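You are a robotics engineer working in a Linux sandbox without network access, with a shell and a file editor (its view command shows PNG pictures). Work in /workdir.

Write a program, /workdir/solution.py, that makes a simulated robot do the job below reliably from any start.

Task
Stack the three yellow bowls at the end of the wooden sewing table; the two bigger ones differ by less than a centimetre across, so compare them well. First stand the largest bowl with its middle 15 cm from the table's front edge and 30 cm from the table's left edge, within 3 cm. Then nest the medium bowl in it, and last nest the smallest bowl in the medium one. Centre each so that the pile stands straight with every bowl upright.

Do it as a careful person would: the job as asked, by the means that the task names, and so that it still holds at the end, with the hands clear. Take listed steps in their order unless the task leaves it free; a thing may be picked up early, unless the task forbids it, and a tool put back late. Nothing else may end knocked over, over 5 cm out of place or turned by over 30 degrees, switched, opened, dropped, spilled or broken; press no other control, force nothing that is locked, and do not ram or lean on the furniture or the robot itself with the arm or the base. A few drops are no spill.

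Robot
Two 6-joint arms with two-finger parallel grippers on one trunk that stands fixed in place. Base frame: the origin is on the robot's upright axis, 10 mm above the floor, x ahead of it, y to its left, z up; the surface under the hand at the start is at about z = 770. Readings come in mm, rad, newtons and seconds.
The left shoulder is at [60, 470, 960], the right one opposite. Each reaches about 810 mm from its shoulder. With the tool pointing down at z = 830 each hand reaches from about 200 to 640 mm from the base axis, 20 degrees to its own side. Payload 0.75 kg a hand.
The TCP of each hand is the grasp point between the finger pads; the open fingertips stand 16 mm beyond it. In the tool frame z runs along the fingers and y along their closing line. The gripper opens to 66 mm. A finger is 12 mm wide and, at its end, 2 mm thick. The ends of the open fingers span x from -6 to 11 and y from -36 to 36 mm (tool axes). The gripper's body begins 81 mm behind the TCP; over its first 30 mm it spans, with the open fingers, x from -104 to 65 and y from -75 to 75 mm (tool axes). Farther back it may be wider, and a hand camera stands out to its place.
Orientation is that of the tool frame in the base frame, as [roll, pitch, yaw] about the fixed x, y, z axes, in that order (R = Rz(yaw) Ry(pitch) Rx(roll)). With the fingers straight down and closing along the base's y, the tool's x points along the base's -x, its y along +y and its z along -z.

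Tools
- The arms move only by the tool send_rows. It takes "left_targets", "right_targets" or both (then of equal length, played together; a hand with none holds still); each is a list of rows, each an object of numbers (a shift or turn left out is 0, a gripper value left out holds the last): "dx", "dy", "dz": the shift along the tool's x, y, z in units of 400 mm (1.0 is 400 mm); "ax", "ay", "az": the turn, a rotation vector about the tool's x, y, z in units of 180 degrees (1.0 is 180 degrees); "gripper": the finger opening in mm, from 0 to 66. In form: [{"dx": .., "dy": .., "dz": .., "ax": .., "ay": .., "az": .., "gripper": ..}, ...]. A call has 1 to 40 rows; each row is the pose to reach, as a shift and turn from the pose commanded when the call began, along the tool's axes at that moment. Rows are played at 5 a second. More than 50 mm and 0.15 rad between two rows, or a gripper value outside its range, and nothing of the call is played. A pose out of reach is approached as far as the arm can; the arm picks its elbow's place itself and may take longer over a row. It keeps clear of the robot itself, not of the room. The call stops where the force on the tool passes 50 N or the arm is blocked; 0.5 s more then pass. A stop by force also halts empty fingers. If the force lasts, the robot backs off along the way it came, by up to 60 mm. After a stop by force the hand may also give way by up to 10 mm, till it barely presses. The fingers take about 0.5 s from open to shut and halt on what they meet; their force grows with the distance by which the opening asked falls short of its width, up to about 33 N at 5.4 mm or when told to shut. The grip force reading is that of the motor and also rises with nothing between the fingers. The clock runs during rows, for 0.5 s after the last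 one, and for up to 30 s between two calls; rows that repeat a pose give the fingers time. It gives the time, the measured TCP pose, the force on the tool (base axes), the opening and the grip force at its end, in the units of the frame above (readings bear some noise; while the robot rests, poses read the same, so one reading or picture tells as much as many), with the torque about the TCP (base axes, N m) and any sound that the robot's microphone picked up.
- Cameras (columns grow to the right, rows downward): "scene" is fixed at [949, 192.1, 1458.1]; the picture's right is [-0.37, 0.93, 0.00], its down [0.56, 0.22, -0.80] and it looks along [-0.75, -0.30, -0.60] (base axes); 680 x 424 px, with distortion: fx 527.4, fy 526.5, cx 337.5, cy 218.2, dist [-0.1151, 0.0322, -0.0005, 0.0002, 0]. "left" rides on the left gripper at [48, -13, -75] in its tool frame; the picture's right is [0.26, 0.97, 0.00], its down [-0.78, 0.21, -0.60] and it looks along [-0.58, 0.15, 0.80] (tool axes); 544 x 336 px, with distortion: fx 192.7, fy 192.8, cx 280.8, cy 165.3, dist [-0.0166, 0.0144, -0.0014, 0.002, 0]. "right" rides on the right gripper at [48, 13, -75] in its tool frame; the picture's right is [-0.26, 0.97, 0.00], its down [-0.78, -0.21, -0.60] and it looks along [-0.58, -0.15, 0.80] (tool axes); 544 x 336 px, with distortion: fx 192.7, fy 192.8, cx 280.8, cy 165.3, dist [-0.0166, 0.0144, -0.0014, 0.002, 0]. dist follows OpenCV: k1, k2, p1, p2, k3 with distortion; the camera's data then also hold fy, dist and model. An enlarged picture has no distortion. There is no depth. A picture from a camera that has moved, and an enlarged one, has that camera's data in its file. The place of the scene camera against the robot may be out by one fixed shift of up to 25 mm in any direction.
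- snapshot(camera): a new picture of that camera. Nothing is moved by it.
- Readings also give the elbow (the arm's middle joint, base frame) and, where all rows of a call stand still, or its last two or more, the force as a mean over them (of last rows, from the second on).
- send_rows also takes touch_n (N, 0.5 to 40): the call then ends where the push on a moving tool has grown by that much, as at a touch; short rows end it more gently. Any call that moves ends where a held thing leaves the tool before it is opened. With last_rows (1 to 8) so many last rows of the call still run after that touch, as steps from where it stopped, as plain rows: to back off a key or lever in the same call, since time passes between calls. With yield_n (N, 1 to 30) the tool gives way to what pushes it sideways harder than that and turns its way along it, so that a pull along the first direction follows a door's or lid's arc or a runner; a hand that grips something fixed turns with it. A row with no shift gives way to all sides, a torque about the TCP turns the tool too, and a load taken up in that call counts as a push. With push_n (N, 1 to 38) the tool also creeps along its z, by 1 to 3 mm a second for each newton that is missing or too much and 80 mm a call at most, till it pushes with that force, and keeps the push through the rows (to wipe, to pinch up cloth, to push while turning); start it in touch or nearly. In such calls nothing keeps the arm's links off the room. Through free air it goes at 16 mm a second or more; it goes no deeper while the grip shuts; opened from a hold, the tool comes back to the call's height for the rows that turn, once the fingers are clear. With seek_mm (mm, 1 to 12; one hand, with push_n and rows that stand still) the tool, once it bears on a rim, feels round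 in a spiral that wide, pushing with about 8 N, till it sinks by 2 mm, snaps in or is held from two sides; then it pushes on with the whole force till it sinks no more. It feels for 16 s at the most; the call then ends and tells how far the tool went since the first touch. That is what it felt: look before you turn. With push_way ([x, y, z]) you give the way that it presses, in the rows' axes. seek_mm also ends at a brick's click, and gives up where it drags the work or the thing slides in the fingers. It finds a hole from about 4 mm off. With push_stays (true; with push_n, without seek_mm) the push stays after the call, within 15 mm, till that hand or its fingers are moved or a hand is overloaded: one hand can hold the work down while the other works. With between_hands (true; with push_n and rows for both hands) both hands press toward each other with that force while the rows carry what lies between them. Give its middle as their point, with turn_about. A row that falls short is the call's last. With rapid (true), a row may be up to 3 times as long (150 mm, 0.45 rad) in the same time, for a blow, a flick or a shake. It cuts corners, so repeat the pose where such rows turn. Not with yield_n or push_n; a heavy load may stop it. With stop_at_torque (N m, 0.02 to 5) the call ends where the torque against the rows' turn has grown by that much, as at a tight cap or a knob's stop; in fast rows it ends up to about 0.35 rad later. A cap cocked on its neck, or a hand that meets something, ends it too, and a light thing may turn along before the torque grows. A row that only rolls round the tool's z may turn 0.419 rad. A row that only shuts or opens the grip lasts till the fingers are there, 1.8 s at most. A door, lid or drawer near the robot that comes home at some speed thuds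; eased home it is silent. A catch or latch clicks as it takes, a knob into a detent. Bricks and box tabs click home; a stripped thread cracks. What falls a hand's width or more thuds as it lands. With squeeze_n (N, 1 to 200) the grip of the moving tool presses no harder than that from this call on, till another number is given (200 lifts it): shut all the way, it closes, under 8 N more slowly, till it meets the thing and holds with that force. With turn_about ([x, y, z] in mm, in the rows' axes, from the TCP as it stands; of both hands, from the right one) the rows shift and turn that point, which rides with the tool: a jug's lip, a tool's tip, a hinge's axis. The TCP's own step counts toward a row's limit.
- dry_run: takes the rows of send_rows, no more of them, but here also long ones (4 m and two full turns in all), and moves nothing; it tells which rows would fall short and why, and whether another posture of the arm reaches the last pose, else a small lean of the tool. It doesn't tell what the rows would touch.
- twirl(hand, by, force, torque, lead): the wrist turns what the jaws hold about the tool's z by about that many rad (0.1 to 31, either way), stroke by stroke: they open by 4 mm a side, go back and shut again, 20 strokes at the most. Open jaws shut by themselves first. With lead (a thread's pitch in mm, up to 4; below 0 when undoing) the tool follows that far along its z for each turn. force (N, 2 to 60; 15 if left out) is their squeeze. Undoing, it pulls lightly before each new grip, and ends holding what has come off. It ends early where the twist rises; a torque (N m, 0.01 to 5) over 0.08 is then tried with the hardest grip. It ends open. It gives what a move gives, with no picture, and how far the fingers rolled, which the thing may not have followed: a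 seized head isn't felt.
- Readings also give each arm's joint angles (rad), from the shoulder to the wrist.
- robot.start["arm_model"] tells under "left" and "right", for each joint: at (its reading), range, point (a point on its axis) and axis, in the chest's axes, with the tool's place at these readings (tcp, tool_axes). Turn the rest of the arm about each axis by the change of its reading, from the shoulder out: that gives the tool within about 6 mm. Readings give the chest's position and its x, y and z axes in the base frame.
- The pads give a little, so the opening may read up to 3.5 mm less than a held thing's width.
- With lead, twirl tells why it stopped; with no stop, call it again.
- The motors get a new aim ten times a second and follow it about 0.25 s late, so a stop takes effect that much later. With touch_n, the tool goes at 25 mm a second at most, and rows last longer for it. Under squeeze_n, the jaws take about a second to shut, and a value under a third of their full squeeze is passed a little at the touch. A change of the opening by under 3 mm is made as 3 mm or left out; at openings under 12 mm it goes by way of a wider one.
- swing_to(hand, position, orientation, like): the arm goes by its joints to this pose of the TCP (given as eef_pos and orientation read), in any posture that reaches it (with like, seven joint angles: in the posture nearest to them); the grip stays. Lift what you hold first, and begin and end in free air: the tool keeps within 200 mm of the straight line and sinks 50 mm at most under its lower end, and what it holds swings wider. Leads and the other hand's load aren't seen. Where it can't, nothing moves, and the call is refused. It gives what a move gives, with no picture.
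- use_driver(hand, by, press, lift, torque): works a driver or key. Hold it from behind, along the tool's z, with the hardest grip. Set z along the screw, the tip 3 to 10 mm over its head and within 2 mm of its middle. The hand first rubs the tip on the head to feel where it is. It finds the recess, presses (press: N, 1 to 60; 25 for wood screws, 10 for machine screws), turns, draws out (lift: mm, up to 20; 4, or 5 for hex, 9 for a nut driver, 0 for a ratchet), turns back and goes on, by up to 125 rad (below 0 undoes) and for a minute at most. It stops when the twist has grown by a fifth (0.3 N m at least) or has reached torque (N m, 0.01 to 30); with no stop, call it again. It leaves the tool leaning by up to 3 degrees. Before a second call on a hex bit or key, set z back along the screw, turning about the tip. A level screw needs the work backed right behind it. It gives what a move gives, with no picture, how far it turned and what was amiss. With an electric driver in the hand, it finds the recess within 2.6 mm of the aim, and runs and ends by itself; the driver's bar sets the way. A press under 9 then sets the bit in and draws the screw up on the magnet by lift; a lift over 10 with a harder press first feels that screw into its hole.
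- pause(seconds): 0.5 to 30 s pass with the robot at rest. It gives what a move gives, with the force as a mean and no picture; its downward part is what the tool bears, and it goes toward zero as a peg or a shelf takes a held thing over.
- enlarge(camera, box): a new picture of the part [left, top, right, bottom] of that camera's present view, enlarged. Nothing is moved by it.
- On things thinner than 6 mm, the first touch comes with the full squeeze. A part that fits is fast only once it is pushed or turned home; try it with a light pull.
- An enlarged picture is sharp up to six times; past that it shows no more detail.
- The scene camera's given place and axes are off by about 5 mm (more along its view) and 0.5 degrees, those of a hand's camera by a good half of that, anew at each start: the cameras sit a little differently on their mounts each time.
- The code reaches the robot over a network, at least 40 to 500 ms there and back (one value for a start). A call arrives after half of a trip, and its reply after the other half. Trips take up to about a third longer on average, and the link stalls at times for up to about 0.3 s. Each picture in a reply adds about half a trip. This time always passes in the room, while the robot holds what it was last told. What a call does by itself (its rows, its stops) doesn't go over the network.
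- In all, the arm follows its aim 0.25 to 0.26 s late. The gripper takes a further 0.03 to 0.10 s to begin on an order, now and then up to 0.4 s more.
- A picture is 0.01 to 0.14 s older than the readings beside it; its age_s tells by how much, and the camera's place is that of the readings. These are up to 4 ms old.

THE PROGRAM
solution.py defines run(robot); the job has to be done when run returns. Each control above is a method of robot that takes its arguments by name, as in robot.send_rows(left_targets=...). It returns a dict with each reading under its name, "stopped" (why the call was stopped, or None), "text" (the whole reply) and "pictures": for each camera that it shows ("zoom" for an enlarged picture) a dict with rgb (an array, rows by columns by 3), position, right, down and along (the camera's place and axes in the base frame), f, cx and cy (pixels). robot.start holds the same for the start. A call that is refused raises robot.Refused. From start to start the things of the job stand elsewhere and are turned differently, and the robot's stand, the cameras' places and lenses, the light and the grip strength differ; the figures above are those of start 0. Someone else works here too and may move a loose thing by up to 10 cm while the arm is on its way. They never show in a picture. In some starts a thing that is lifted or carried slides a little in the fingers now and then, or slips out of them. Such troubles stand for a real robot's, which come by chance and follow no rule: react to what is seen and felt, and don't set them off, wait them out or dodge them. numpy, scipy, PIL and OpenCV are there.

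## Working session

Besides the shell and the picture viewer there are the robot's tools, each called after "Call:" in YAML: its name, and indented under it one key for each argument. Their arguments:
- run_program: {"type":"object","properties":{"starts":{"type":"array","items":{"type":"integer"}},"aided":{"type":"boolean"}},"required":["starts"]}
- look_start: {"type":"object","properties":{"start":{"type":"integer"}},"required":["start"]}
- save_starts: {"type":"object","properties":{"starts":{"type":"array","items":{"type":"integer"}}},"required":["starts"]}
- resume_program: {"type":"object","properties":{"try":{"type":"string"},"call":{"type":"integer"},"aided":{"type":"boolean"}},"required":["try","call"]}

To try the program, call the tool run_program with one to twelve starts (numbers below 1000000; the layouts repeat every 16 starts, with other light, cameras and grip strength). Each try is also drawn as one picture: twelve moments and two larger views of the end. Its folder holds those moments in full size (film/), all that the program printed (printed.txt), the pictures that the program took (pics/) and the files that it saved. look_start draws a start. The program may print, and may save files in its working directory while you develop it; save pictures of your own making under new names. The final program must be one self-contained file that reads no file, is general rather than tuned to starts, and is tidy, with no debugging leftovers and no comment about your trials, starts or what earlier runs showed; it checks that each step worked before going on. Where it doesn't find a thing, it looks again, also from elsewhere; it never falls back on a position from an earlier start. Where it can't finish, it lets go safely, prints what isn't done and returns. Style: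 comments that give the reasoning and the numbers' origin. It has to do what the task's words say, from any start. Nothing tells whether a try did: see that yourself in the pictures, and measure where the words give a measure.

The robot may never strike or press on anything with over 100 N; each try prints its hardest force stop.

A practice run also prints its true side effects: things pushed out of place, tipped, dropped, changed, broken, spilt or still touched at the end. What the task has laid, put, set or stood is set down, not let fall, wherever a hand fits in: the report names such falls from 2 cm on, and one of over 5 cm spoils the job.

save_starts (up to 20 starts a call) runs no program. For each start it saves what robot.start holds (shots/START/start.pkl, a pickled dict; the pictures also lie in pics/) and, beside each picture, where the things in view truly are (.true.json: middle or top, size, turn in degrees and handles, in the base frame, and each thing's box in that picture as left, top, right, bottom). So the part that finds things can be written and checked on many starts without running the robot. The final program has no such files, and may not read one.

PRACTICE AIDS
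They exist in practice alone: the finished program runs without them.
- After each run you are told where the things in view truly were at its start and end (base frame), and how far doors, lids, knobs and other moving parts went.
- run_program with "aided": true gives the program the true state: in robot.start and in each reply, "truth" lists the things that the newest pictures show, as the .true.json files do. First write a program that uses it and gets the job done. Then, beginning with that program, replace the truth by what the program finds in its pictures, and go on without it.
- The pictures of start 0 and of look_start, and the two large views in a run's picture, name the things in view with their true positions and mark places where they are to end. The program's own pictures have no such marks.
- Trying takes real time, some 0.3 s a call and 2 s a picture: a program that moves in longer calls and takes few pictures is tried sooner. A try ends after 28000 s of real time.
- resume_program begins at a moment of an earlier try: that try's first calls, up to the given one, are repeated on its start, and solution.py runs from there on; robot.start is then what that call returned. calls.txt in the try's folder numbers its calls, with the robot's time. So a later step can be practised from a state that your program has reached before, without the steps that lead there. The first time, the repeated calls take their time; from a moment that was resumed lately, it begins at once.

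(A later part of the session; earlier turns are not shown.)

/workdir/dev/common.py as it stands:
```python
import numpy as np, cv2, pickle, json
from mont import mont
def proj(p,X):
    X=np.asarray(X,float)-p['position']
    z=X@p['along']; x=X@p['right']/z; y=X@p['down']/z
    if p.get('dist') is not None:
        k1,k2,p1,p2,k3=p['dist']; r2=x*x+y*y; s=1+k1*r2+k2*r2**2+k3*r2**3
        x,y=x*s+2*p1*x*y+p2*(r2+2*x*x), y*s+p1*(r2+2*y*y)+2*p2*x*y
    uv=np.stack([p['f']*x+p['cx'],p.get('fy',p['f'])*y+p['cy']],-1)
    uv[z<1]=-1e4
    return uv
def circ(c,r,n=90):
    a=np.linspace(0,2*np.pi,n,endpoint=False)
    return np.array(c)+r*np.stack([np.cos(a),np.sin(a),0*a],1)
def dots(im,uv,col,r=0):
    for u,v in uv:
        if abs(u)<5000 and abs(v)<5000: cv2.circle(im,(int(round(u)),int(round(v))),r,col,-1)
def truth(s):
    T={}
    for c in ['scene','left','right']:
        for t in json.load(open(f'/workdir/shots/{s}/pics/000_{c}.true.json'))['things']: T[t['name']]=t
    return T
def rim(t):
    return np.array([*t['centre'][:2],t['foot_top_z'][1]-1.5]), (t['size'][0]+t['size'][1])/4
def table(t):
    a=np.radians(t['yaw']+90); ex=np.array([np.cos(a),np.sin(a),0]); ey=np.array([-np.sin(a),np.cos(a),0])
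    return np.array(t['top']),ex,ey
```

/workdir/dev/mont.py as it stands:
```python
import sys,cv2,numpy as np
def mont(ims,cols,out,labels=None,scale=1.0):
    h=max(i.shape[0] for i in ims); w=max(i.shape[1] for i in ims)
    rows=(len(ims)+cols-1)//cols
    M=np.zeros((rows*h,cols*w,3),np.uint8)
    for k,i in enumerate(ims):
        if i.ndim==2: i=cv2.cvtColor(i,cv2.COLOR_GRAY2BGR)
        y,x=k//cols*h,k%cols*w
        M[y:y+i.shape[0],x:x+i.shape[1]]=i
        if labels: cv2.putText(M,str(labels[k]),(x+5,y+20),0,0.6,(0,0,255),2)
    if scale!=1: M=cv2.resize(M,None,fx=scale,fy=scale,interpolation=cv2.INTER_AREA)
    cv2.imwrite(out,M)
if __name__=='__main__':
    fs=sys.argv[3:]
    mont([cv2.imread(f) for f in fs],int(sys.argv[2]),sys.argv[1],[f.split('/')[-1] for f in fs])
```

View /workdir/dev/a.png

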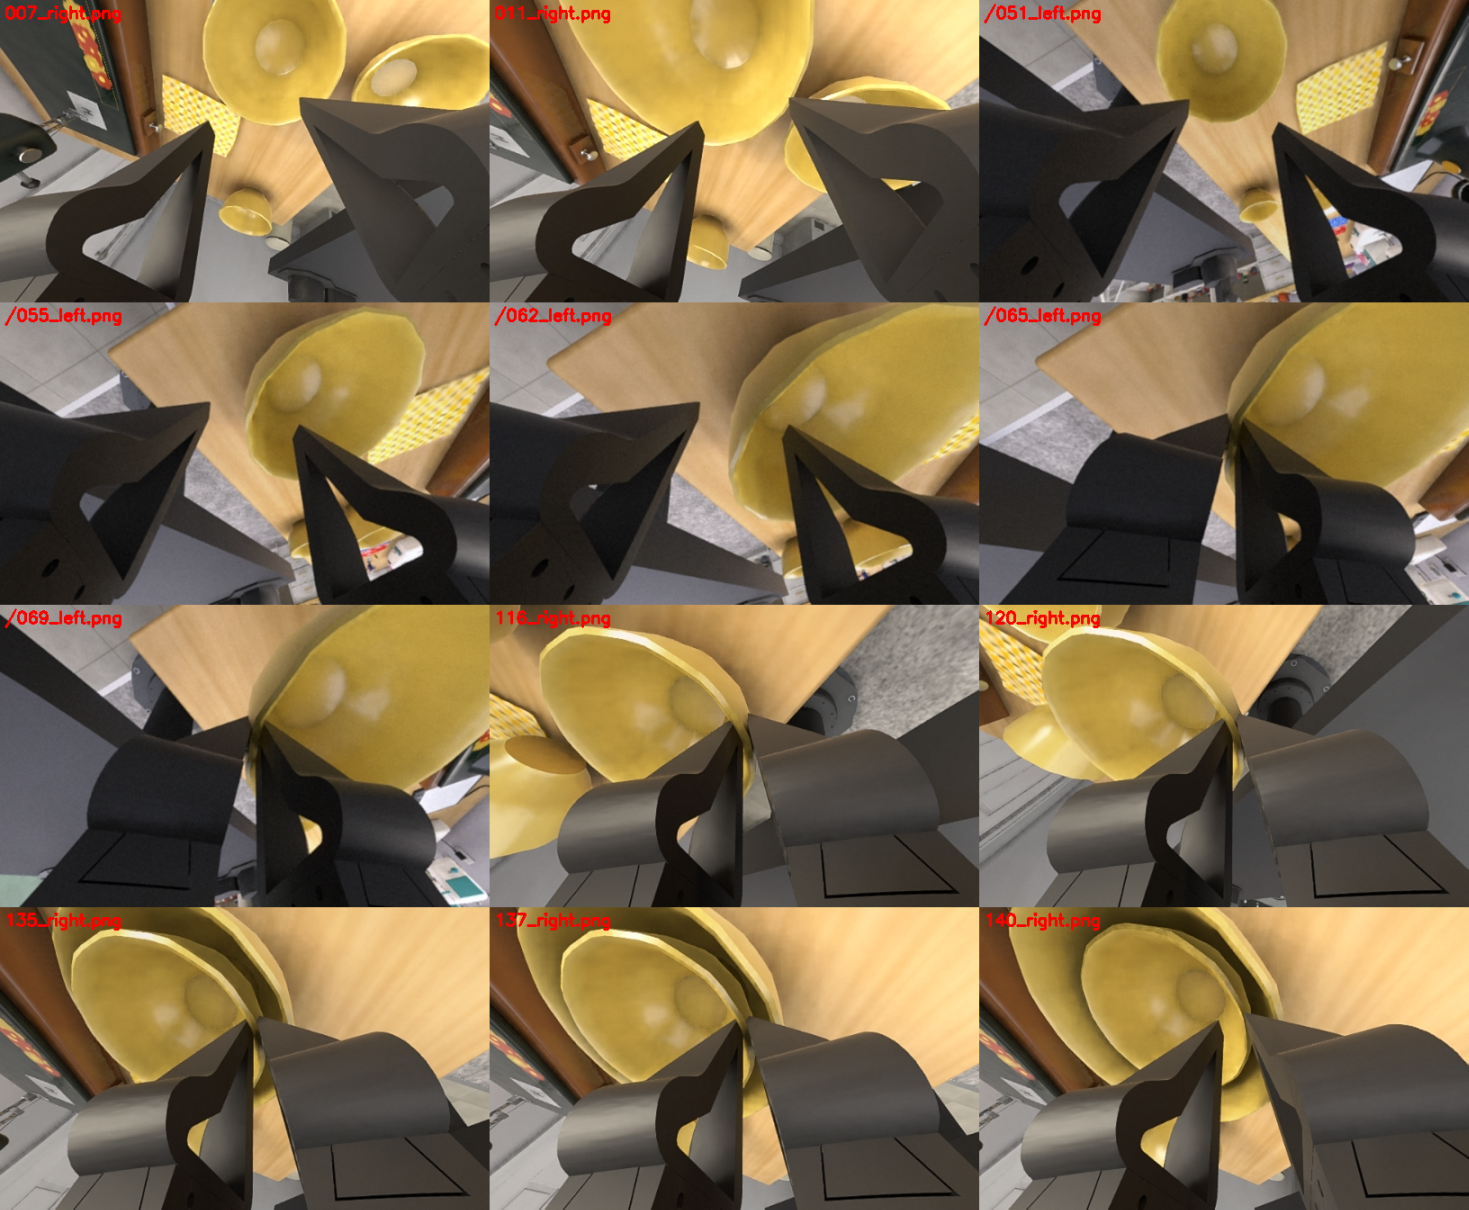

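View /workdir/dev/b.png

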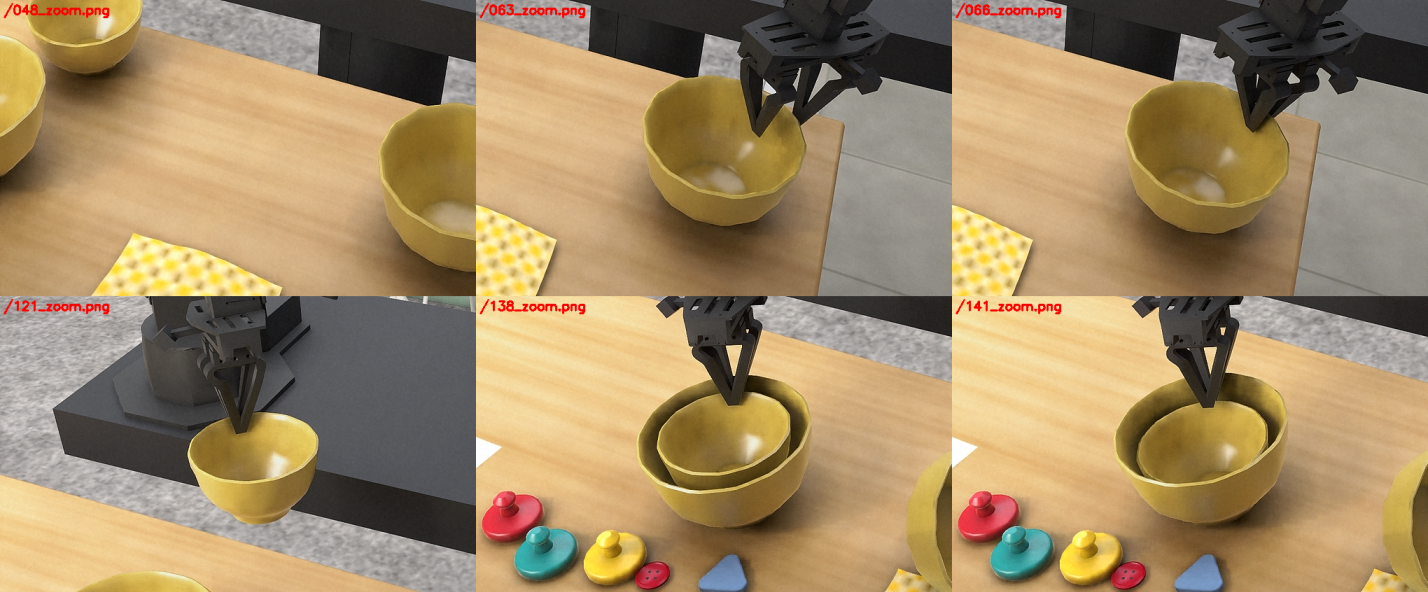

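Call:
save_starts:
  starts: [36,37,38,39,40,41,42,43,44,45,46,47,48,49,50,51,52,53,54,55]

```text
shots/36: start.pkl, pics/000_scene.true.json, pics/000_right.true.json, pics/000_left.true.json
shots/37: start.pkl, pics/000_scene.true.json, pics/000_right.true.json, pics/000_left.true.json
shots/38: start.pkl, pics/000_scene.true.json, pics/000_right.true.json, pics/000_left.true.json
shots/39: start.pkl, pics/000_scene.true.json, pics/000_right.true.json, pics/000_left.true.json
shots/40: start.pkl, pics/000_scene.true.json, pics/000_right.true.json, pics/000_left.true.json
shots/41: start.pkl, pics/000_scene.true.json, pics/000_right.true.json, pics/000_left.true.json
shots/42: start.pkl, pics/000_scene.true.json, pics/000_right.true.json, pics/000_left.true.json
shots/43: start.pkl, pics/000_scene.true.json, pics/000_right.true.json, pics/000_left.true.json
shots/44: start.pkl, pics/000_scene.true.json, pics/000_right.true.json, pics/000_left.true.json
shots/45: start.pkl, pics/000_scene.true.json, pics/000_right.true.json, pics/000_left.true.json
shots/46: start.pkl, pics/000_scene.true.json, pics/000_right.true.json, pics/000_left.true.json
shots/47: start.pkl, pics/000_scene.true.json, pics/000_right.true.json, pics/000_left.true.json
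shots/48: start.pkl, pics/000_scene.true.json, pics/000_right.true.json, pics/000_left.true.json
shots/49: start.pkl, pics/000_scene.true.json, pics/000_right.true.json, pics/000_left.true.json
shots/50: start.pkl, pics/000_scene.true.json, pics/000_right.true.json, pics/000_left.true.json
shots/51: start.pkl, pics/000_scene.true.json, pics/000_right.true.json, pics/000_left.true.json
shots/52: start.pkl, pics/000_scene.true.json, pics/000_right.true.json, pics/000_left.true.json
shots/53: start.pkl, pics/000_scene.true.json, pics/000_right.true.json, pics/000_left.true.json
shots/54: start.pkl, pics/000_scene.true.json, pics/000_right.true.json, pics/000_left.true.json
shots/55: start.pkl, pics/000_scene.true.json, pics/000_right.true.json, pics/000_left.true.json
```

Call:
save_starts:
  starts: [56,57,58,59,60,61,62,63,64,65,66,67,68,69,70,71,72,73,74,75]

```text
shots/56: start.pkl, pics/000_scene.true.json, pics/000_right.true.json, pics/000_left.true.json
shots/57: start.pkl, pics/000_scene.true.json, pics/000_right.true.json, pics/000_left.true.json
shots/58: start.pkl, pics/000_scene.true.json, pics/000_right.true.json, pics/000_left.true.json
shots/59: start.pkl, pics/000_scene.true.json, pics/000_right.true.json, pics/000_left.true.json
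shots/60: start.pkl, pics/000_scene.true.json, pics/000_right.true.json, pics/000_left.true.json
shots/61: start.pkl, pics/000_scene.true.json, pics/000_right.true.json, pics/000_left.true.json
shots/62: start.pkl, pics/000_scene.true.json, pics/000_right.true.json, pics/000_left.true.json
shots/63: start.pkl, pics/000_scene.true.json, pics/000_right.true.json, pics/000_left.true.json
shots/64: start.pkl, pics/000_scene.true.json, pics/000_right.true.json, pics/000_left.true.json
shots/65: start.pkl, pics/000_scene.true.json, pics/000_right.true.json, pics/000_left.true.json
shots/66: start.pkl, pics/000_scene.true.json, pics/000_right.true.json, pics/000_left.true.json
shots/67: start.pkl, pics/000_scene.true.json, pics/000_right.true.json, pics/000_left.true.json
shots/68: start.pkl, pics/000_scene.true.json, pics/000_right.true.json, pics/000_left.true.json
shots/69: start.pkl, pics/000_scene.true.json, pics/000_right.true.json, pics/000_left.true.json
shots/70: start.pkl, pics/000_scene.true.json, pics/000_right.true.json, pics/000_left.true.json
shots/71: start.pkl, pics/000_scene.true.json, pics/000_right.true.json, pics/000_left.true.json
shots/72: start.pkl, pics/000_scene.true.json, pics/000_right.true.json, pics/000_left.true.json
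shots/73: start.pkl, pics/000_scene.true.json, pics/000_right.true.json, pics/000_left.true.json
shots/74: start.pkl, pics/000_scene.true.json, pics/000_right.true.json, pics/000_left.true.json
shots/75: start.pkl, pics/000_scene.true.json, pics/000_right.true.json, pics/000_left.true.json
```

Call:
save_starts:
  starts: [76,77,78,79,80,81,82,83,84,85,86,87,88,89,90,91,92,93,94,95]

```text
shots/76: start.pkl, pics/000_scene.true.json, pics/000_right.true.json, pics/000_left.true.json
shots/77: start.pkl, pics/000_scene.true.json, pics/000_right.true.json, pics/000_left.true.json
shots/78: start.pkl, pics/000_scene.true.json, pics/000_right.true.json, pics/000_left.true.json
shots/79: start.pkl, pics/000_scene.true.json, pics/000_right.true.json, pics/000_left.true.json
shots/80: start.pkl, pics/000_scene.true.json, pics/000_right.true.json, pics/000_left.true.json
shots/81: start.pkl, pics/000_scene.true.json, pics/000_right.true.json, pics/000_left.true.json
shots/82: start.pkl, pics/000_scene.true.json, pics/000_right.true.json, pics/000_left.true.json
shots/83: start.pkl, pics/000_scene.true.json, pics/000_right.true.json, pics/000_left.true.json
shots/84: start.pkl, pics/000_scene.true.json, pics/000_right.true.json, pics/000_left.true.json
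shots/85: start.pkl, pics/000_scene.true.json, pics/000_right.true.json, pics/000_left.true.json
shots/86: start.pkl, pics/000_scene.true.json, pics/000_right.true.json, pics/000_left.true.json
shots/87: start.pkl, pics/000_scene.true.json, pics/000_right.true.json, pics/000_left.true.json
shots/88: start.pkl, pics/000_scene.true.json, pics/000_right.true.json, pics/000_left.true.json
shots/89: start.pkl, pics/000_scene.true.json, pics/000_right.true.json, pics/000_left.true.json
shots/90: start.pkl, pics/000_scene.true.json, pics/000_right.true.json, pics/000_left.true.json
shots/91: start.pkl, pics/000_scene.true.json, pics/000_right.true.json, pics/000_left.true.json
shots/92: start.pkl, pics/000_scene.true.json, pics/000_right.true.json, pics/000_left.true.json
shots/93: start.pkl, pics/000_scene.true.json, pics/000_right.true.json, pics/000_left.true.json
shots/94: start.pkl, pics/000_scene.true.json, pics/000_right.true.json, pics/000_left.true.json
shots/95: start.pkl, pics/000_scene.true.json, pics/000_right.true.json, pics/000_left.true.json
```

```bash
cd /workdir/dev; cat > cams.py <<'E'
from common import *
R=[]
for s in range(96):
    p=pickle.load(open(f'../shots/{s}/start.pkl','rb'))['pictures']['scene']
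    d=p['position']-[400,0,780]
    R.append((round(np.degrees(np.arctan2(d[1],d[0]))),s,round(np.degrees(np.arctan2(d[2],np.hypot(*d[:2])))),round(np.linalg.norm(d)),round(p['f']),p))
R.sort(key=lambda r:r[:2])
print([r[:5] for r in R[:10]]); print([r[:5] for r in R[-10:]]); print('elev',min(r[2] for r in R),max(r[2] for r in R),'dist',min(r[3] for r in R),max(r[3] for r in R))
S=R[:4]+R[-5:]
mont([r[5]['rgb'][:,:,::-1] for r in S],3,'a.png',[r[1] for r in S],0.7)
E
python3 cams.py
```

```text
[(-148, 12, 56, 1032, 527), (-148, 79, 45, 1005, 527), (-147, 71, 46, 1001, 527), (-87, 83, 53, 1600, 527), (-79, 35, 41, 1242, 412), (-73, 82, 50, 974, 384), (-72, 58, 63, 986, 378), (-72, 66, 50, 973, 383), (-69, 78, 44, 1263, 527), (-66, 17, 63, 950, 385)]
[(71, 36, 47, 960, 475), (71, 43, 53, 893, 486), (72, 18, 61, 913, 503), (72, 31, 57, 919, 518), (72, 67, 48, 950, 494), (73, 50, 54, 884, 495), (74, 23, 45, 870, 503), (88, 69, 51, 965, 441), (89, 45, 46, 904, 463), (99, 25, 45, 946, 431)]
elev 39 65 dist 858 1600
```

View /workdir/dev/a.png

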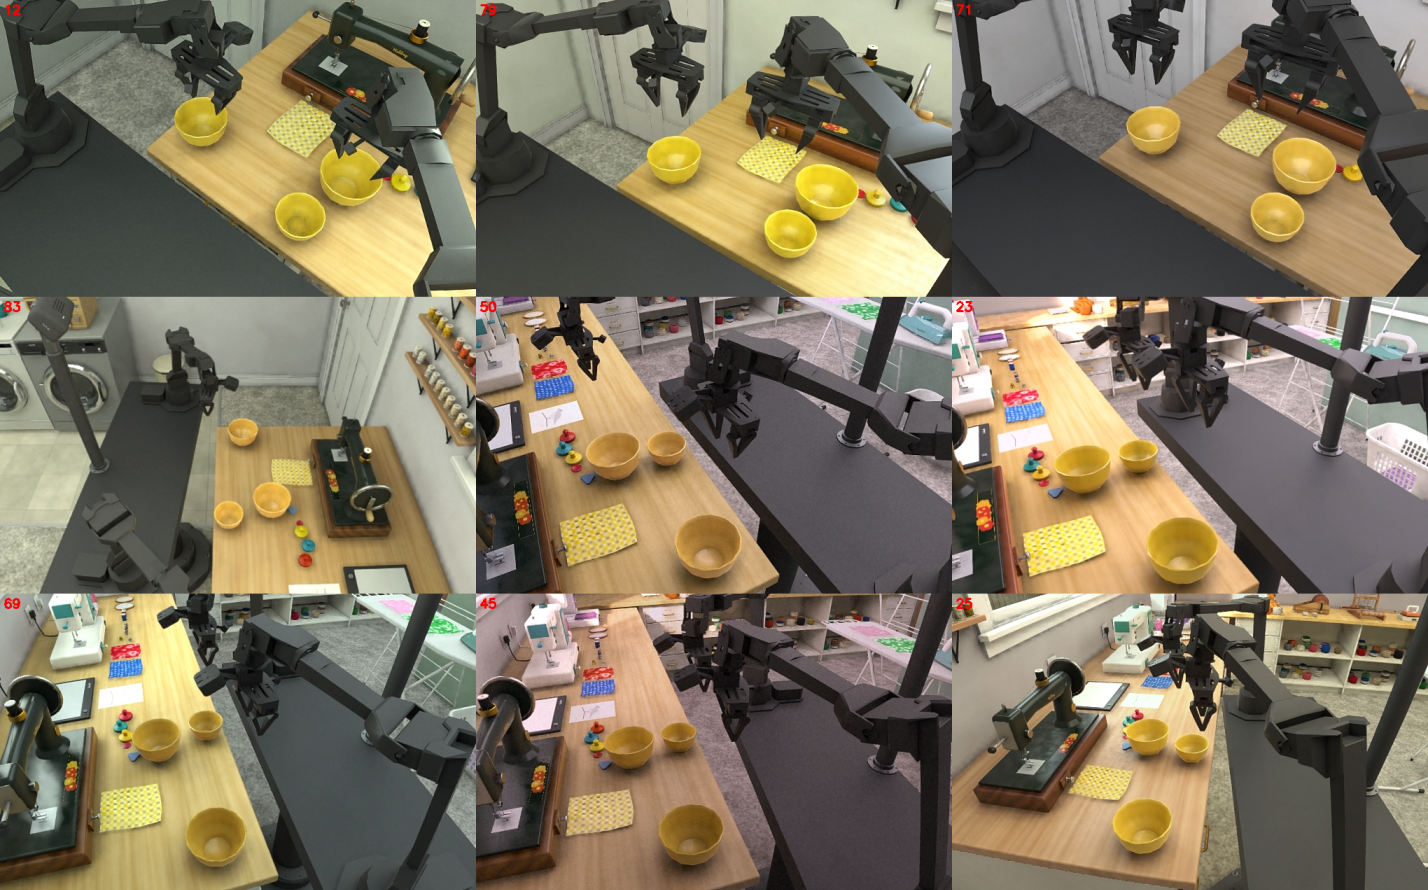

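```bash
cd /workdir/dev; cat > cams2.py <<'E'
from common import *
TT={}
for s in range(96):
    TT.setdefault(s%16,{}).update(truth(s))
pickle.dump(TT,open('truth.pkl','wb'))
print([ 'sewing table top' in TT[k] for k in range(16)])
V=[];P=[]
for s in range(96):
    d=pickle.load(open(f'../shots/{s}/start.pkl','rb')); p=d['pictures']['scene']
    top,ex,ey=table(TT[s%16]['sewing table top']); C=top+1400*ey-260*ex
    uv=proj(p,C+np.arange(0,700,10)[:,None]*ex)
    V.append((int(((uv>3)&(uv<[677,421])).all(1).sum()*10),s))
    P.append(d['left_eef_pos']+d['right_eef_pos'])
    if abs(abs(d['left_orientation'][2])-3.14)>0.1 or abs(abs(d['right_orientation'][2])-3.14)>0.1 or d['right_eef_pos'][1]<-300 or d['left_eef_pos'][1]>250: print(s,P[-1],d['left_orientation'],d['right_orientation'])
    if s<16: print(s,'corner',C.round(),'goal',(C+150*ex-300*ey).round())
print(sorted(V)[:30]); print(np.min(P,0),np.max(P,0))
E
python3 cams2.py
```

```text
[True, True, True, True, True, True, True, True, True, True, True, True, True, True, True, True]
0 corner [248. 268. 770.] goal [393. -34. 770.]
1 corner [231. 330. 788.] goal [407.  44. 788.]
2 corner [240. 235. 781.] goal [379. -70. 781.]
3 corner [260. 346. 774.] goal [436.  60. 774.]
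4 corner [308. 307. 790.] goal [431.  -5. 790.]
5 corner [250. 334. 788.] goal [405.  37. 788.]
6 corner [290. 302. 784.] goal [408. -13. 784.]
7 corner [227. 255. 773.] goal [382. -42. 773.]
8 corner [333. 330. 775.] goal [451.  15. 775.]
9 corner [283. 288. 788.] goal [401. -27. 788.]
10 corner [293. 289. 780.] goal [438. -13. 780.]
11 corner [272. 261. 773.] goal [401. -49. 773.]
12 corner [214. 270. 786.] goal [364. -30. 786.]
13 corner [233. 248. 784.] goal [419. -32. 784.]
14 corner [235. 299. 787.] goal [401.   8. 787.]
15 corner [222. 247. 773.] goal [377. -50. 773.]
18 [286.6, 49.4, 1056.1, 451.0, -377.0, 1057.2] [3.129, -0.007, 3.142] [3.142, -0.011, -3.141]
33 [313.1, 166.6, 1062.0, 335.8, -708.3, 1045.8] [3.133, -0.007, -3.141] [3.119, -0.031, -3.142]
35 [314.8, 162.4, 1047.8, 339.3, -704.7, 1062.8] [3.131, -0.005, 3.14] [3.121, -0.026, 3.14]
50 [283.4, 63.9, 1056.5, 444.2, -382.3, 1057.0] [3.129, -0.007, -3.14] [-3.141, -0.012, 3.142]
59 [288.7, 28.4, 1049.6, 390.4, -302.9, 1078.3] [3.13, -0.007, 3.138] [-3.135, -0.012, -3.14]
82 [288.0, 38.5, 1056.6, 350.0, -313.2, 1057.4] [3.132, -0.007, 3.14] [-3.137, -0.011, -3.14]
83 [271.2, 104.8, 1109.3, 338.6, -704.0, 1032.9] [3.131, -0.007, 3.14] [3.121, -0.026, 3.142]
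87 [286.2, 46.1, 1048.8, 391.9, -313.5, 1049.7] [3.131, -0.007, 3.141] [-3.135, -0.011, -3.141]
[(0, 59), (20, 43), (30, 23), (30, 91), (40, 50), (50, 77), (60, 3), (60, 11), (60, 32), (60, 39), (60, 45), (70, 18), (70, 19), (70, 31), (70, 46), (70, 48), (80, 5), (80, 67), (80, 90), (90, 7), (90, 8), (90, 26), (90, 30), (90, 34), (90, 42), (90, 62), (100, 10), (100, 92), (100, 95), (110, 4)]
[ 263.    28.4 1046.3  261.6 -708.3 1032.9] [ 338.6  173.7 1109.3  451.   -82.4 1151.3]
```

```bash
cd /workdir/dev; cat > goals.py <<'E'
from common import *
TT=pickle.load(open('truth.pkl','rb')); G={}
def fr(T,n):
    top=np.array(T['sewing table top']['top']); d=np.array(T[n]['centre'])[:2]-top[:2]
    return top,np.arctan2(d[1],d[0]),np.hypot(*d)
for k in range(16):
    o=[]
    for n in ('marking chalk','coat button','thread spool'):
        if n in TT[k]:
            t0,a0,l0=fr(TT[0],n); t,a,l=fr(TT[k],n); o.append((np.degrees(a-a0),l-l0))
    da=np.radians(np.mean([x[0] for x in o])); c,s=np.cos(da),np.sin(da)
    g=t[:2]+np.array([[c,-s],[s,c]])@(np.array([400,-34])-t0[:2])
    G[k]=(np.r_[g,t[2]],da+np.radians(-1.3))
    print(k,g.round(),round(np.degrees(da)-1.3,1),TT[k]['sewing table top']['yaw']+90,np.round(o,1).tolist())
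pickle.dump(G,open('goals.pkl','wb'))
M={}
for c in ('right','left'):
    M[c]=np.mean([pickle.load(open(f'../shots/{s}/start.pkl','rb'))['pictures'][c]['rgb'] for s in range(96)],0)[:,:,::-1].astype(np.uint8)
L=pickle.load(open('../runs/005_start0/log.pkl','rb'))
ims=[M['right'].copy(),M['left'].copy()]; seen=set(); g=66
for tag,r in L:
    g=r.get('right_grip_width',g)
    if 'right' in r['pictures'] and round(g) in (66,50,14,0) and round(g) not in seen: seen.add(round(g)); ims.append(r['pictures']['right']['rgb'][:,:,::-1].copy()); print(g)
for im in ims:
    for u in range(0,544,50):
        for v in range(0,336,50): cv2.drawMarker(im,(u,v),(0,255,0),0,5)
mont([cv2.resize(i,None,fx=1.3,fy=1.3) for i in ims],2,'a.png')
E
python3 goals.py
```

```text
0 [400. -34.] -1.3 -1.0 [[0.0, 0.0], [0.0, 0.0], [0.0, 0.0]]
1 [408.  44.] 5.0 5.0 [[6.3, -0.7], [6.3, 2.1]]
2 [373. -71.] -1.6 -2.0 [[-0.3, -0.5], [-0.3, 1.6], [-0.3, -1.2]]
3 [431.  59.] 5.3 5.0 [[6.8, 3.5], [6.4, 0.1]]
4 [429.  -5.] -4.8 -5.0 [[-3.5, -0.2], [-3.6, 0.8]]
5 [404.  37.] 1.1 1.0 [[2.4, -0.7], [2.4, 0.6]]
6 [413. -13.] -6.3 -6.0 [[-4.9, -0.5], [-5.0, -0.2], [-5.0, -0.6]]
7 [382. -42.] 1.0 1.0 [[2.4, 0.3], [2.3, 0.6]]
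8 [452.  15.] -6.0 -6.0 [[-4.7, -0.2], [-4.7, 0.1]]
9 [402. -27.] -6.0 -6.0 [[-4.7, -0.1], [-4.7, 0.1], [-4.8, -0.0]]
10 [429. -14.] -0.5 -1.0 [[0.8, -0.1], [0.8, 0.7]]
11 [407. -49.] -4.2 -4.0 [[-2.9, 0.4], [-2.9, 0.3], [-2.9, -0.2]]
12 [365. -30.] 0.0 0.0 [[1.3, -0.7], [1.3, 0.9], [1.3, -0.2]]
13 [426. -30.] 6.7 7.0 [[8.0, -0.8], [8.0, 0.2]]
14 [394.   6.] 3.4 3.0 [[4.9, 4.2], [4.5, 1.7]]
15 [379. -50.] 0.9 1.0 [[2.2, 0.5], [2.2, 2.8], [2.2, 0.1]]
66.0
50.0
0.0
14.0
```

View /workdir/dev/a.png

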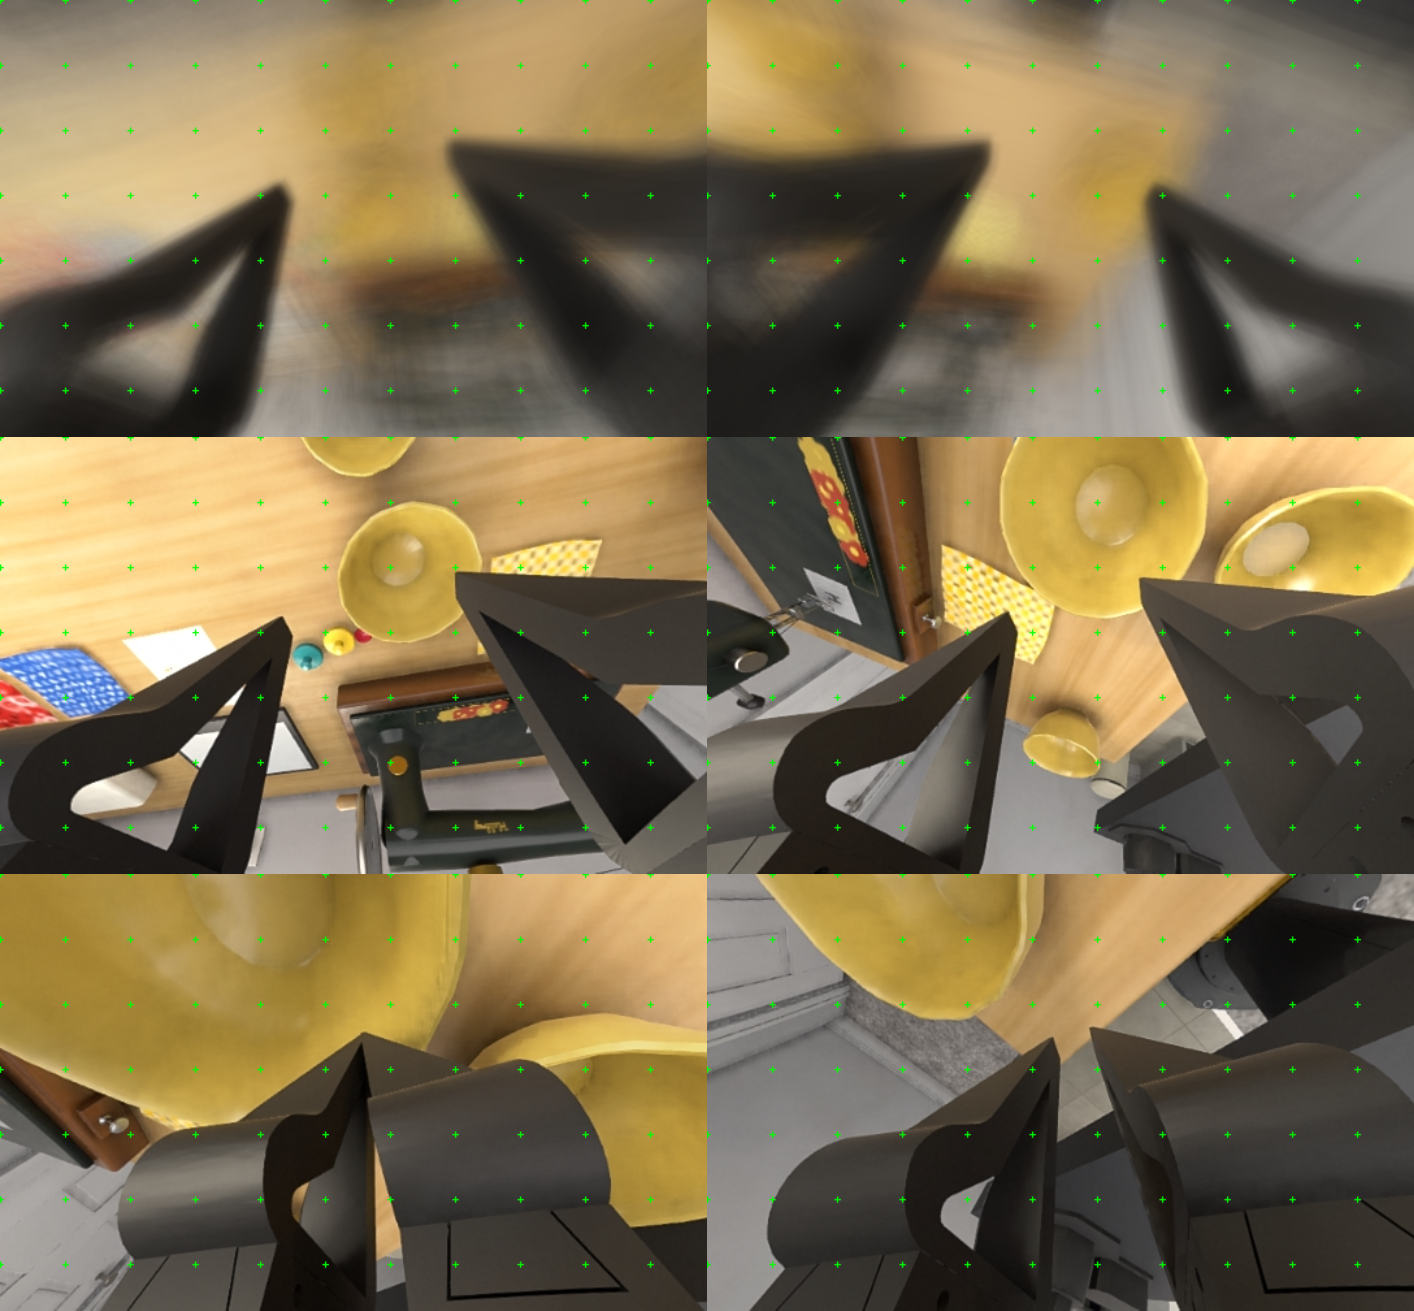

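```bash
cd /workdir/dev; cat > vis.py <<'E'
import cv2
import numpy as np
from scipy.ndimage import gaussian_filter1d, maximum_filter1d

UP = np.array([0.0, 0.0, 1.0])
PROFILE = np.array([(1.0, 0.0), (0.965, -0.15), (0.92, -0.37), (0.86, -0.60), (0.74, -0.84),
                    (0.56, -1.02), (0.42, -1.10), (0.41, -1.18)])
HEIGHT = -PROFILE[-1, 1]
WALL = 0.045
FINGER = np.array([(7, 0, 16), (7, 2, 16), (-7, 0, 16), (23, 14, -36), (-25, 0, -50), (25, 0, -50)], float)
KNUCKLE = np.array([(27, 0, -38), (27, 36, -38), (35, 0, -52), (35, 36, -52), (-30, 0, -60), (0, 60, -70), (30, 50, -62)], float)


def unit(v):
    v = np.asarray(v, float)
    return v / (np.linalg.norm(v, axis=-1, keepdims=True) + 1e-12)


def rotation(vector):
    return cv2.Rodrigues(np.asarray(vector, float))[0]


def rotation_vector(matrix):
    return cv2.Rodrigues(np.ascontiguousarray(matrix))[0].ravel()


def square_to(axis):
    a = unit(np.cross(axis, [1, 0, 0] if abs(axis[0]) < 0.8 else [0, 1, 0]))
    return a, np.cross(axis, a)


def angle_between(a, b):
    return np.degrees(np.arccos(np.clip(unit(a) @ unit(b), -1, 1)))


class Bowl:
    def __init__(self, centre, radius, axis=UP):
        self.centre, self.radius, self.axis = np.array(centre, float), float(radius), unit(axis)

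    def spokes(self, count):
        a, b = square_to(self.axis)
        angles = np.arange(count)[:, None] * 2 * np.pi / count
        return np.cos(angles) * a + np.sin(angles) * b

    def surface(self, count=48):
        rings = PROFILE[:, 0, None, None] * self.spokes(count) + PROFILE[:, 1, None, None] * self.axis
        return self.centre + self.radius * rings.reshape(-1, 3)

    def changed(self, change):
        return Bowl(self.centre + change[:3], self.radius * (1 + change[6]), rotation(change[3:6]) @ self.axis)


class View:
    def __init__(self, picture):
        self.position = np.array(picture["position"], float)
        self.axes = np.array([picture[k] for k in ("right", "down", "along")], float)
        self.focal = np.array([picture["f"], picture.get("fy", picture["f"])])
        self.middle = np.array([picture["cx"], picture["cy"]])
        self.distortion = picture.get("dist", np.zeros(5))
        self.rgb = picture["rgb"]
        colour = np.log(cv2.GaussianBlur(np.float32(picture["rgb"]), (0, 0), 0.7) + 12)
        light = 0.25 * colour[..., 0] + 0.75 * colour[..., 1]
        self.maps = np.dstack([light - colour[..., 2], light, np.ones_like(light)])
        self.size = np.array(light.shape[::-1])

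    def project(self, points):
        local = (np.asarray(points, float) - self.position) @ self.axes.T
        depth = np.maximum(local[..., 2], 1.0)
        x, y = local[..., 0] / depth, local[..., 1] / depth
        k1, k2, p1, p2, k3 = self.distortion
        r2 = np.minimum(x * x + y * y, 4.0)
        radial = 1 + r2 * (k1 + r2 * (k2 + r2 * k3)) + 2 * np.clip(p1 * y + p2 * x, -0.02, 0.02)
        return np.stack([x * radial + p2 * r2, y * radial + p1 * r2], -1) * self.focal + self.middle

    def sample(self, points):
        pixels = np.float32(np.clip(self.project(points), -1e4, 1e4))
        values = cv2.remap(self.maps, pixels, None, cv2.INTER_LINEAR)
        return values[..., 0], values[..., 1], values[..., 2] > 0.99

    def hide(self, points, margin):
        hull = cv2.convexHull(np.int32(np.clip(self.project(points), -1e4, 1e4)))
        seen = self.maps[..., 2].copy()
        cv2.fillConvexPoly(seen, hull, 0)
        cv2.polylines(seen, [hull], True, 0, 2 * margin)
        self.maps = np.dstack([self.maps[..., :2], seen])

    def hide_fingers(self, p, R, opening):
        for side in (1, -1):
            for part in (FINGER, KNUCKLE):
                self.hide(p + ((part + [0, opening / 2, 0]) * [1, side, 1]) @ R.T, 7)


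def outline(bowl, eye, count=72):
    sight = unit(bowl.centre - eye)
    surface = bowl.surface()
    rays = surface - eye
    flat = rays @ np.transpose(square_to(sight)) / np.maximum(rays @ sight, 1.0)[:, None]
    hull = cv2.convexHull(np.float32(flat), returnPoints=False).ravel()
    loop = surface[np.append(hull, hull[0])]
    run = np.append(0, np.cumsum(np.linalg.norm(np.diff(unit(loop - eye), axis=0), axis=1)))
    marks = (np.arange(count) + 0.5) * run[-1] / count
    side = np.searchsorted(run, marks) - 1
    points = np.stack([np.interp(marks, run, loop[:, k]) for k in range(3)], 1)
    normals = unit(np.cross(loop[side] - eye, loop[side + 1] - eye))
    normals *= np.sign(normals @ (eye - surface.mean(0)))[:, None]
    return points, normals


def near_rim(bowl, eye, count=72):
    spokes = bowl.spokes(count)
    points = bowl.centre + bowl.radius * (1 - WALL / 2) * spokes
    back = unit(eye - points)
    facing = (back * (spokes - 0.23 * bowl.axis)).sum(1) > 0.1
    keep = facing & (back @ bowl.axis > 0.1)
    normals = unit(np.cross(np.cross(bowl.axis, spokes), back))
    return points[keep], normals[keep], (normals * spokes).sum(1)[keep] * WALL * bowl.radius


def evidence(view, bowl, offsets):
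    eye = view.position
    edge, edge_normals = outline(bowl, eye)
    rim, rim_normals, band = near_rim(bowl, eye)

    def across(points, normals, shift):
        return view.sample(points[:, None] + (offsets + shift[:, None])[..., None] * normals[:, None])

    def pixel(points):
        return np.linalg.norm(points - eye, axis=1) / view.focal[0]

    gap = np.maximum(1.5 * pixel(edge), 0.8)
    y_in, l_in, seen_in = across(edge, edge_normals, -gap)
    y_out, l_out, seen_out = across(edge, edge_normals, gap)
    y_deep = across(edge, edge_normals, -gap - 4)[0]
    yellow = np.clip((np.maximum(y_in, y_deep) - view.wood) / 0.15, 0, 1)
    step = np.maximum(y_in - y_out + 0.4 * np.abs(l_in - l_out), 0)
    strength = step / (step + 0.2) * yellow
    seen = seen_in & seen_out
    if len(rim):
        gap = np.maximum(2.0 * pixel(rim), band)
        (y0, l0, s0), (y1, l1, _), (y2, l2, s2) = (across(rim, rim_normals, k * gap) for k in (-1, 0, 1))
        inner, outer = (l1 - y1) - (l0 - y0), (l1 - y1) - (l2 - y2)
        ridge = np.maximum(np.minimum(0.6 * inner + 0.4 * outer, 3 * np.minimum(inner, outer) + 0.15), 0)
        yellow = np.clip((np.maximum(y0, y2) - view.wood) / 0.15, 0, 1)
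        strength = np.vstack([strength, ridge / (ridge + 0.2) * yellow])
        seen = np.vstack([seen, s0 & s2])
    return np.vstack([edge, rim]), np.vstack([edge_normals, rim_normals]), strength * seen, seen


def shifts(*vectors):
    return [np.r_[v, 0, 0, 0, 0] for v in vectors]


def turns(bowl, pivot, degrees, axes=np.eye(3)):
    spins = np.radians(degrees) * np.asarray(axes)
    return [np.r_[np.cross(w, bowl.centre - pivot), w, 0] for w in spins]


def fit_bowl(view, guess, freedoms):
    freedoms = np.transpose(freedoms)
    count = freedoms.shape[1]
    state, spread = np.zeros(count), np.eye(count)
    draws = np.random.default_rng(0).normal(size=(600, count))
    draws[0] = 0
    for blur in (5.0, 3.5, 2.5, 1.8, 1.8):
        bowl = guess.changed(freedoms @ state)
        offsets = np.arange(-8 * blur, 8 * blur, 0.5)
        points, normals, strength, seen = evidence(view, bowl, offsets)
        arms = points - bowl.centre
        slope = np.c_[normals, np.cross(arms, normals), (arms * normals).sum(1)] @ freedoms
        peaks = strength * (strength == maximum_filter1d(strength, 9, axis=1)) * (strength > 0.15)
        rows = np.arange(len(points))
        step = np.zeros(count)
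        if blur > 2:
            merit = gaussian_filter1d(maximum_filter1d(peaks, int(2 * blur) * 2 + 1, axis=1), blur, axis=1)
            trials = draws @ np.linalg.cholesky(spread).T
            columns = np.clip((trials @ slope.T - offsets[0]) * 2, 0, len(offsets) - 1).astype(int)
            score = merit[rows, columns].sum(1) - 0.25 * ((state + trials) ** 2).sum(1)
            step = trials[np.argmax(score)]
        for _ in range(8):
            miss = offsets - (slope @ step)[:, None]
            pull = peaks ** 2 * np.exp(-0.5 * (miss / blur) ** 2)
            total = pull.sum(1) + 1e-9
            weight = total / (total + 0.05) / (2 * blur) ** 2
            normal = slope.T @ (slope * weight[:, None]) + np.eye(count)
            step = step + np.linalg.solve(normal, slope.T @ (weight * (pull * miss).sum(1) / total) - state - step)
        state = state + step
        spread = np.linalg.inv(slope.T @ slope / len(slope) / (0.7 * blur) ** 2 + np.eye(count))
    bowl = guess.changed(freedoms @ state)
    visible = seen[rows, np.abs(miss).argmin(1)]
    found = (peaks * (np.abs(miss) < 2.8)).max(1) > 0.25
    bowl.seen = visible.mean()
    bowl.match = (found & visible).sum() / max(visible.sum(), 1)
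    bowl.debug = points + (slope @ step)[:, None] * normals, found, visible
    bowl.chi = np.linalg.norm(state)
    return bowl


def wood_level(view, table):
    grid = np.stack(np.meshgrid(np.arange(320, 620, 15.0), np.arange(-500, 220, 15.0), [table]), -1)[:, :, 0]
    yellow, light, seen = view.sample(grid)
    bright = seen & (light > np.median(light[seen]) - 0.3)
    return np.percentile(yellow[bright], 40)


def standing(bowl, radius_share):
    return shifts([10, 0, 0], [0, 10, 0]) + [np.r_[0, 0, HEIGHT * bowl.radius, 0, 0, 0, 1] * radius_share]


def round_patches(view, table):
    xs, ys, radii = np.meshgrid(np.arange(200, 700, 10.0), np.arange(-560, 460, 10.0), [54.0, 63.0, 72.0])
    radii = radii.ravel()
    middles = np.c_[xs.ravel(), ys.ravel(), table + (HEIGHT - 0.3) * radii]
    sight = unit(middles - view.position)
    a = unit(np.cross(sight, view.axes[0]))
    angles = np.arange(20)[:, None] * np.pi / 10
    rings = (np.cos(angles) * a[:, None] + np.sin(angles) * np.cross(sight, a)[:, None]) * radii[:, None, None]
    def level(share):
        yellow, _, seen = view.sample(middles[:, None] + share * rings)
        return np.clip((yellow - view.wood - 0.05) / 0.2, 0, 1) * seen
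    score = (0.7 * level(0.8) + 0.3 * level(0.6) - 0.7 * level(1.15)).mean(1)
    found = []
    while score.max() > 0.35 and len(found) < 6:
        best = np.argmax(score)
        found.append(Bowl(middles[best] + 0.3 * radii[best] * UP, radii[best]))
        found[-1].score = score[best]
        score[np.linalg.norm((middles - middles[best])[:, :2], axis=1) < radii[best] + 25] = 0
    return found
E
cat > t1.py <<'E'
from common import *
from vis import *
import sys,time
TT=pickle.load(open('truth.pkl','rb'))
def draw(im,v,b,k=1):
    P,f,s=b.debug
    for uv,ff,ss in zip(v.project(P),f,s):
        dots(im,[(uv+0.5)*k-0.5],(0,160,0) if ff and ss else (0,0,255) if ss else (255,0,0),1)
if __name__=='__main__':
    ims=[];rat=[];oth=[]
    for s in range(96):
        d=pickle.load(open(f'../shots/{s}/start.pkl','rb')); t0=time.time()
        v=View(d['pictures']['scene']); v.wood=wood_level(v,780)
        C=round_patches(v,780); B=[fit_bowl(v,c,standing(c,0.08)) for c in C]
        T=TT[s%16]; o=[]; used=[]
        for n in ('large','medium','small'):
            c,r=rim(T[n+' bowl']); k=int(np.argmin([np.linalg.norm((b.centre-c)[:2]) for b in B])); used.append(k)
            o.append((B[k].radius/r,B[k].match,C[k].score))
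        o=np.array(o); rat.append(o)
        oth+=[(round(B[k].match,2),round(C[k].score,2),s) for k in range(len(B)) if k not in used]
        if o[:,1].min()<0.7 or abs(o[0,0]/o[1,0]-1)>0.02: print(s,o.round(3).tolist())
    rat=np.array(rat); print(time.time()-t0)
    print('scale',rat[:,:,0].mean(0),rat[:,:,0].std(0),'L/M',np.std(rat[:,0,0]/rat[:,1,0]),'match',rat[:,:,1].mean(0),rat[:,:,1].min(0),'score',rat[:,:,2].min(0))
    print([tuple(map(float,x)) for x in sorted(oth)[::-1][:10]])
E
python3 t1.py
```

```text
3 [[1.008, 0.889, 0.896], [1.029, 0.705, 0.989], [0.98, 0.87, 0.892]]
16 [[0.985, 0.819, 0.75], [1.008, 0.862, 0.938], [1.004, 0.813, 0.809]]
17 [[0.984, 0.917, 0.92], [1.009, 0.875, 0.882], [1.036, 0.709, 0.847]]
36 [[0.996, 0.869, 0.993], [1.018, 0.892, 0.966], [0.974, 0.91, 0.916]]
37 [[1.028, 0.861, 0.783], [1.057, 0.842, 0.979], [1.054, 0.744, 0.84]]
39 [[1.003, 0.83, 0.959], [1.024, 0.812, 1.0], [0.974, 0.79, 0.899]]
45 [[1.031, 0.78, 0.941], [1.033, 0.926, 0.991], [1.411, 0.23, 0.368]]
46 [[1.058, 0.86, 0.923], [1.062, 0.894, 0.953], [1.354, 0.212, 0.396]]
48 [[0.993, 0.838, 0.953], [1.015, 0.84, 1.0], [0.963, 0.89, 0.93]]
61 [[1.013, 0.949, 0.776], [1.037, 0.758, 0.891], [1.348, 0.283, 0.559]]
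63 [[1.009, 0.89, 0.953], [1.041, 0.794, 0.944], [0.98, 0.9, 0.834]]
85 [[1.029, 0.859, 0.838], [1.062, 0.887, 0.945], [1.044, 0.69, 0.781]]
90 [[1.018, 0.81, 0.956], [1.049, 0.959, 0.984], [1.007, 0.81, 0.933]]
94 [[1.024, 0.87, 0.916], [1.047, 0.814, 0.996], [1.005, 0.81, 0.888]]
0.13398218154907227
scale [1.01289918 1.02268749 1.01021214] [0.01565281 0.0154501  0.06869255] L/M 0.008691993192782741 match [0.85588477 0.86988838 0.86010539] [0.7244898  0.70526316 0.21212121] score [0.74731034 0.82964629 0.36790365]
[(0.87, 0.8600000143051147, 46.0), (0.86, 0.949999988079071, 45.0), (0.86, 0.7699999809265137, 61.0), (0.82, 0.4300000071525574, 55.0), (0.72, 0.800000011920929, 49.0), (0.71, 0.7699999809265137, 72.0), (0.71, 0.6299999952316284, 21.0), (0.7, 0.38999998569488525, 85.0), (0.69, 0.6899999976158142, 52.0), (0.68, 0.6399999856948853, 19.0)]
```

```bash
cd /workdir/dev; cat > t2.py <<'E'
from t1 import *
ims=[]
for s in (46,55,49,63):
    d=pickle.load(open(f'../shots/{s}/start.pkl','rb'))
    v=View(d['pictures']['scene']); v.wood=wood_level(v,780)
    C=round_patches(v,780); B=[fit_bowl(v,c,standing(c,0.08)) for c in C]
    im=cv2.resize(v.rgb[:,:,::-1],None,fx=2,fy=2)
    for b in B: draw(im,v,b,2)
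    uv=v.project(np.array([420,0,820.]))*2; u=int(np.clip(uv[0]-340,0,680)); w=int(np.clip(uv[1]-260,0,848-520))
    ims.append(im[w:w+520,u:u+680])
L=pickle.load(open('../runs/003_start0/log.pkl','rb'))
v0=View(L[0][1]['pictures']['scene']); w=wood_level(v0,780)
for (tag,r),n in zip(L[1:4:2],('large','small')):
    v=View(r['pictures']['zoom']); v.wood=w
    c,R=rim(TT[0][n+' bowl']); g=Bowl(c+[0,0,10],R)
    b=fit_bowl(v,g,standing(g,0.08)); im=v.rgb[:,:,::-1].copy(); draw(im,v,b); ims.append(im); print(b.centre-c,b.radius/R,b.match)
mont(ims,2,'a.png')
E
python3 t2.py
```

```text
[-5.11943044  5.79409667 11.28864768] 1.0144645603103373 0.9175257731958762
[-7.90585969  4.60902836 10.76015916] 1.0112035248683664 0.8383838383838383
```

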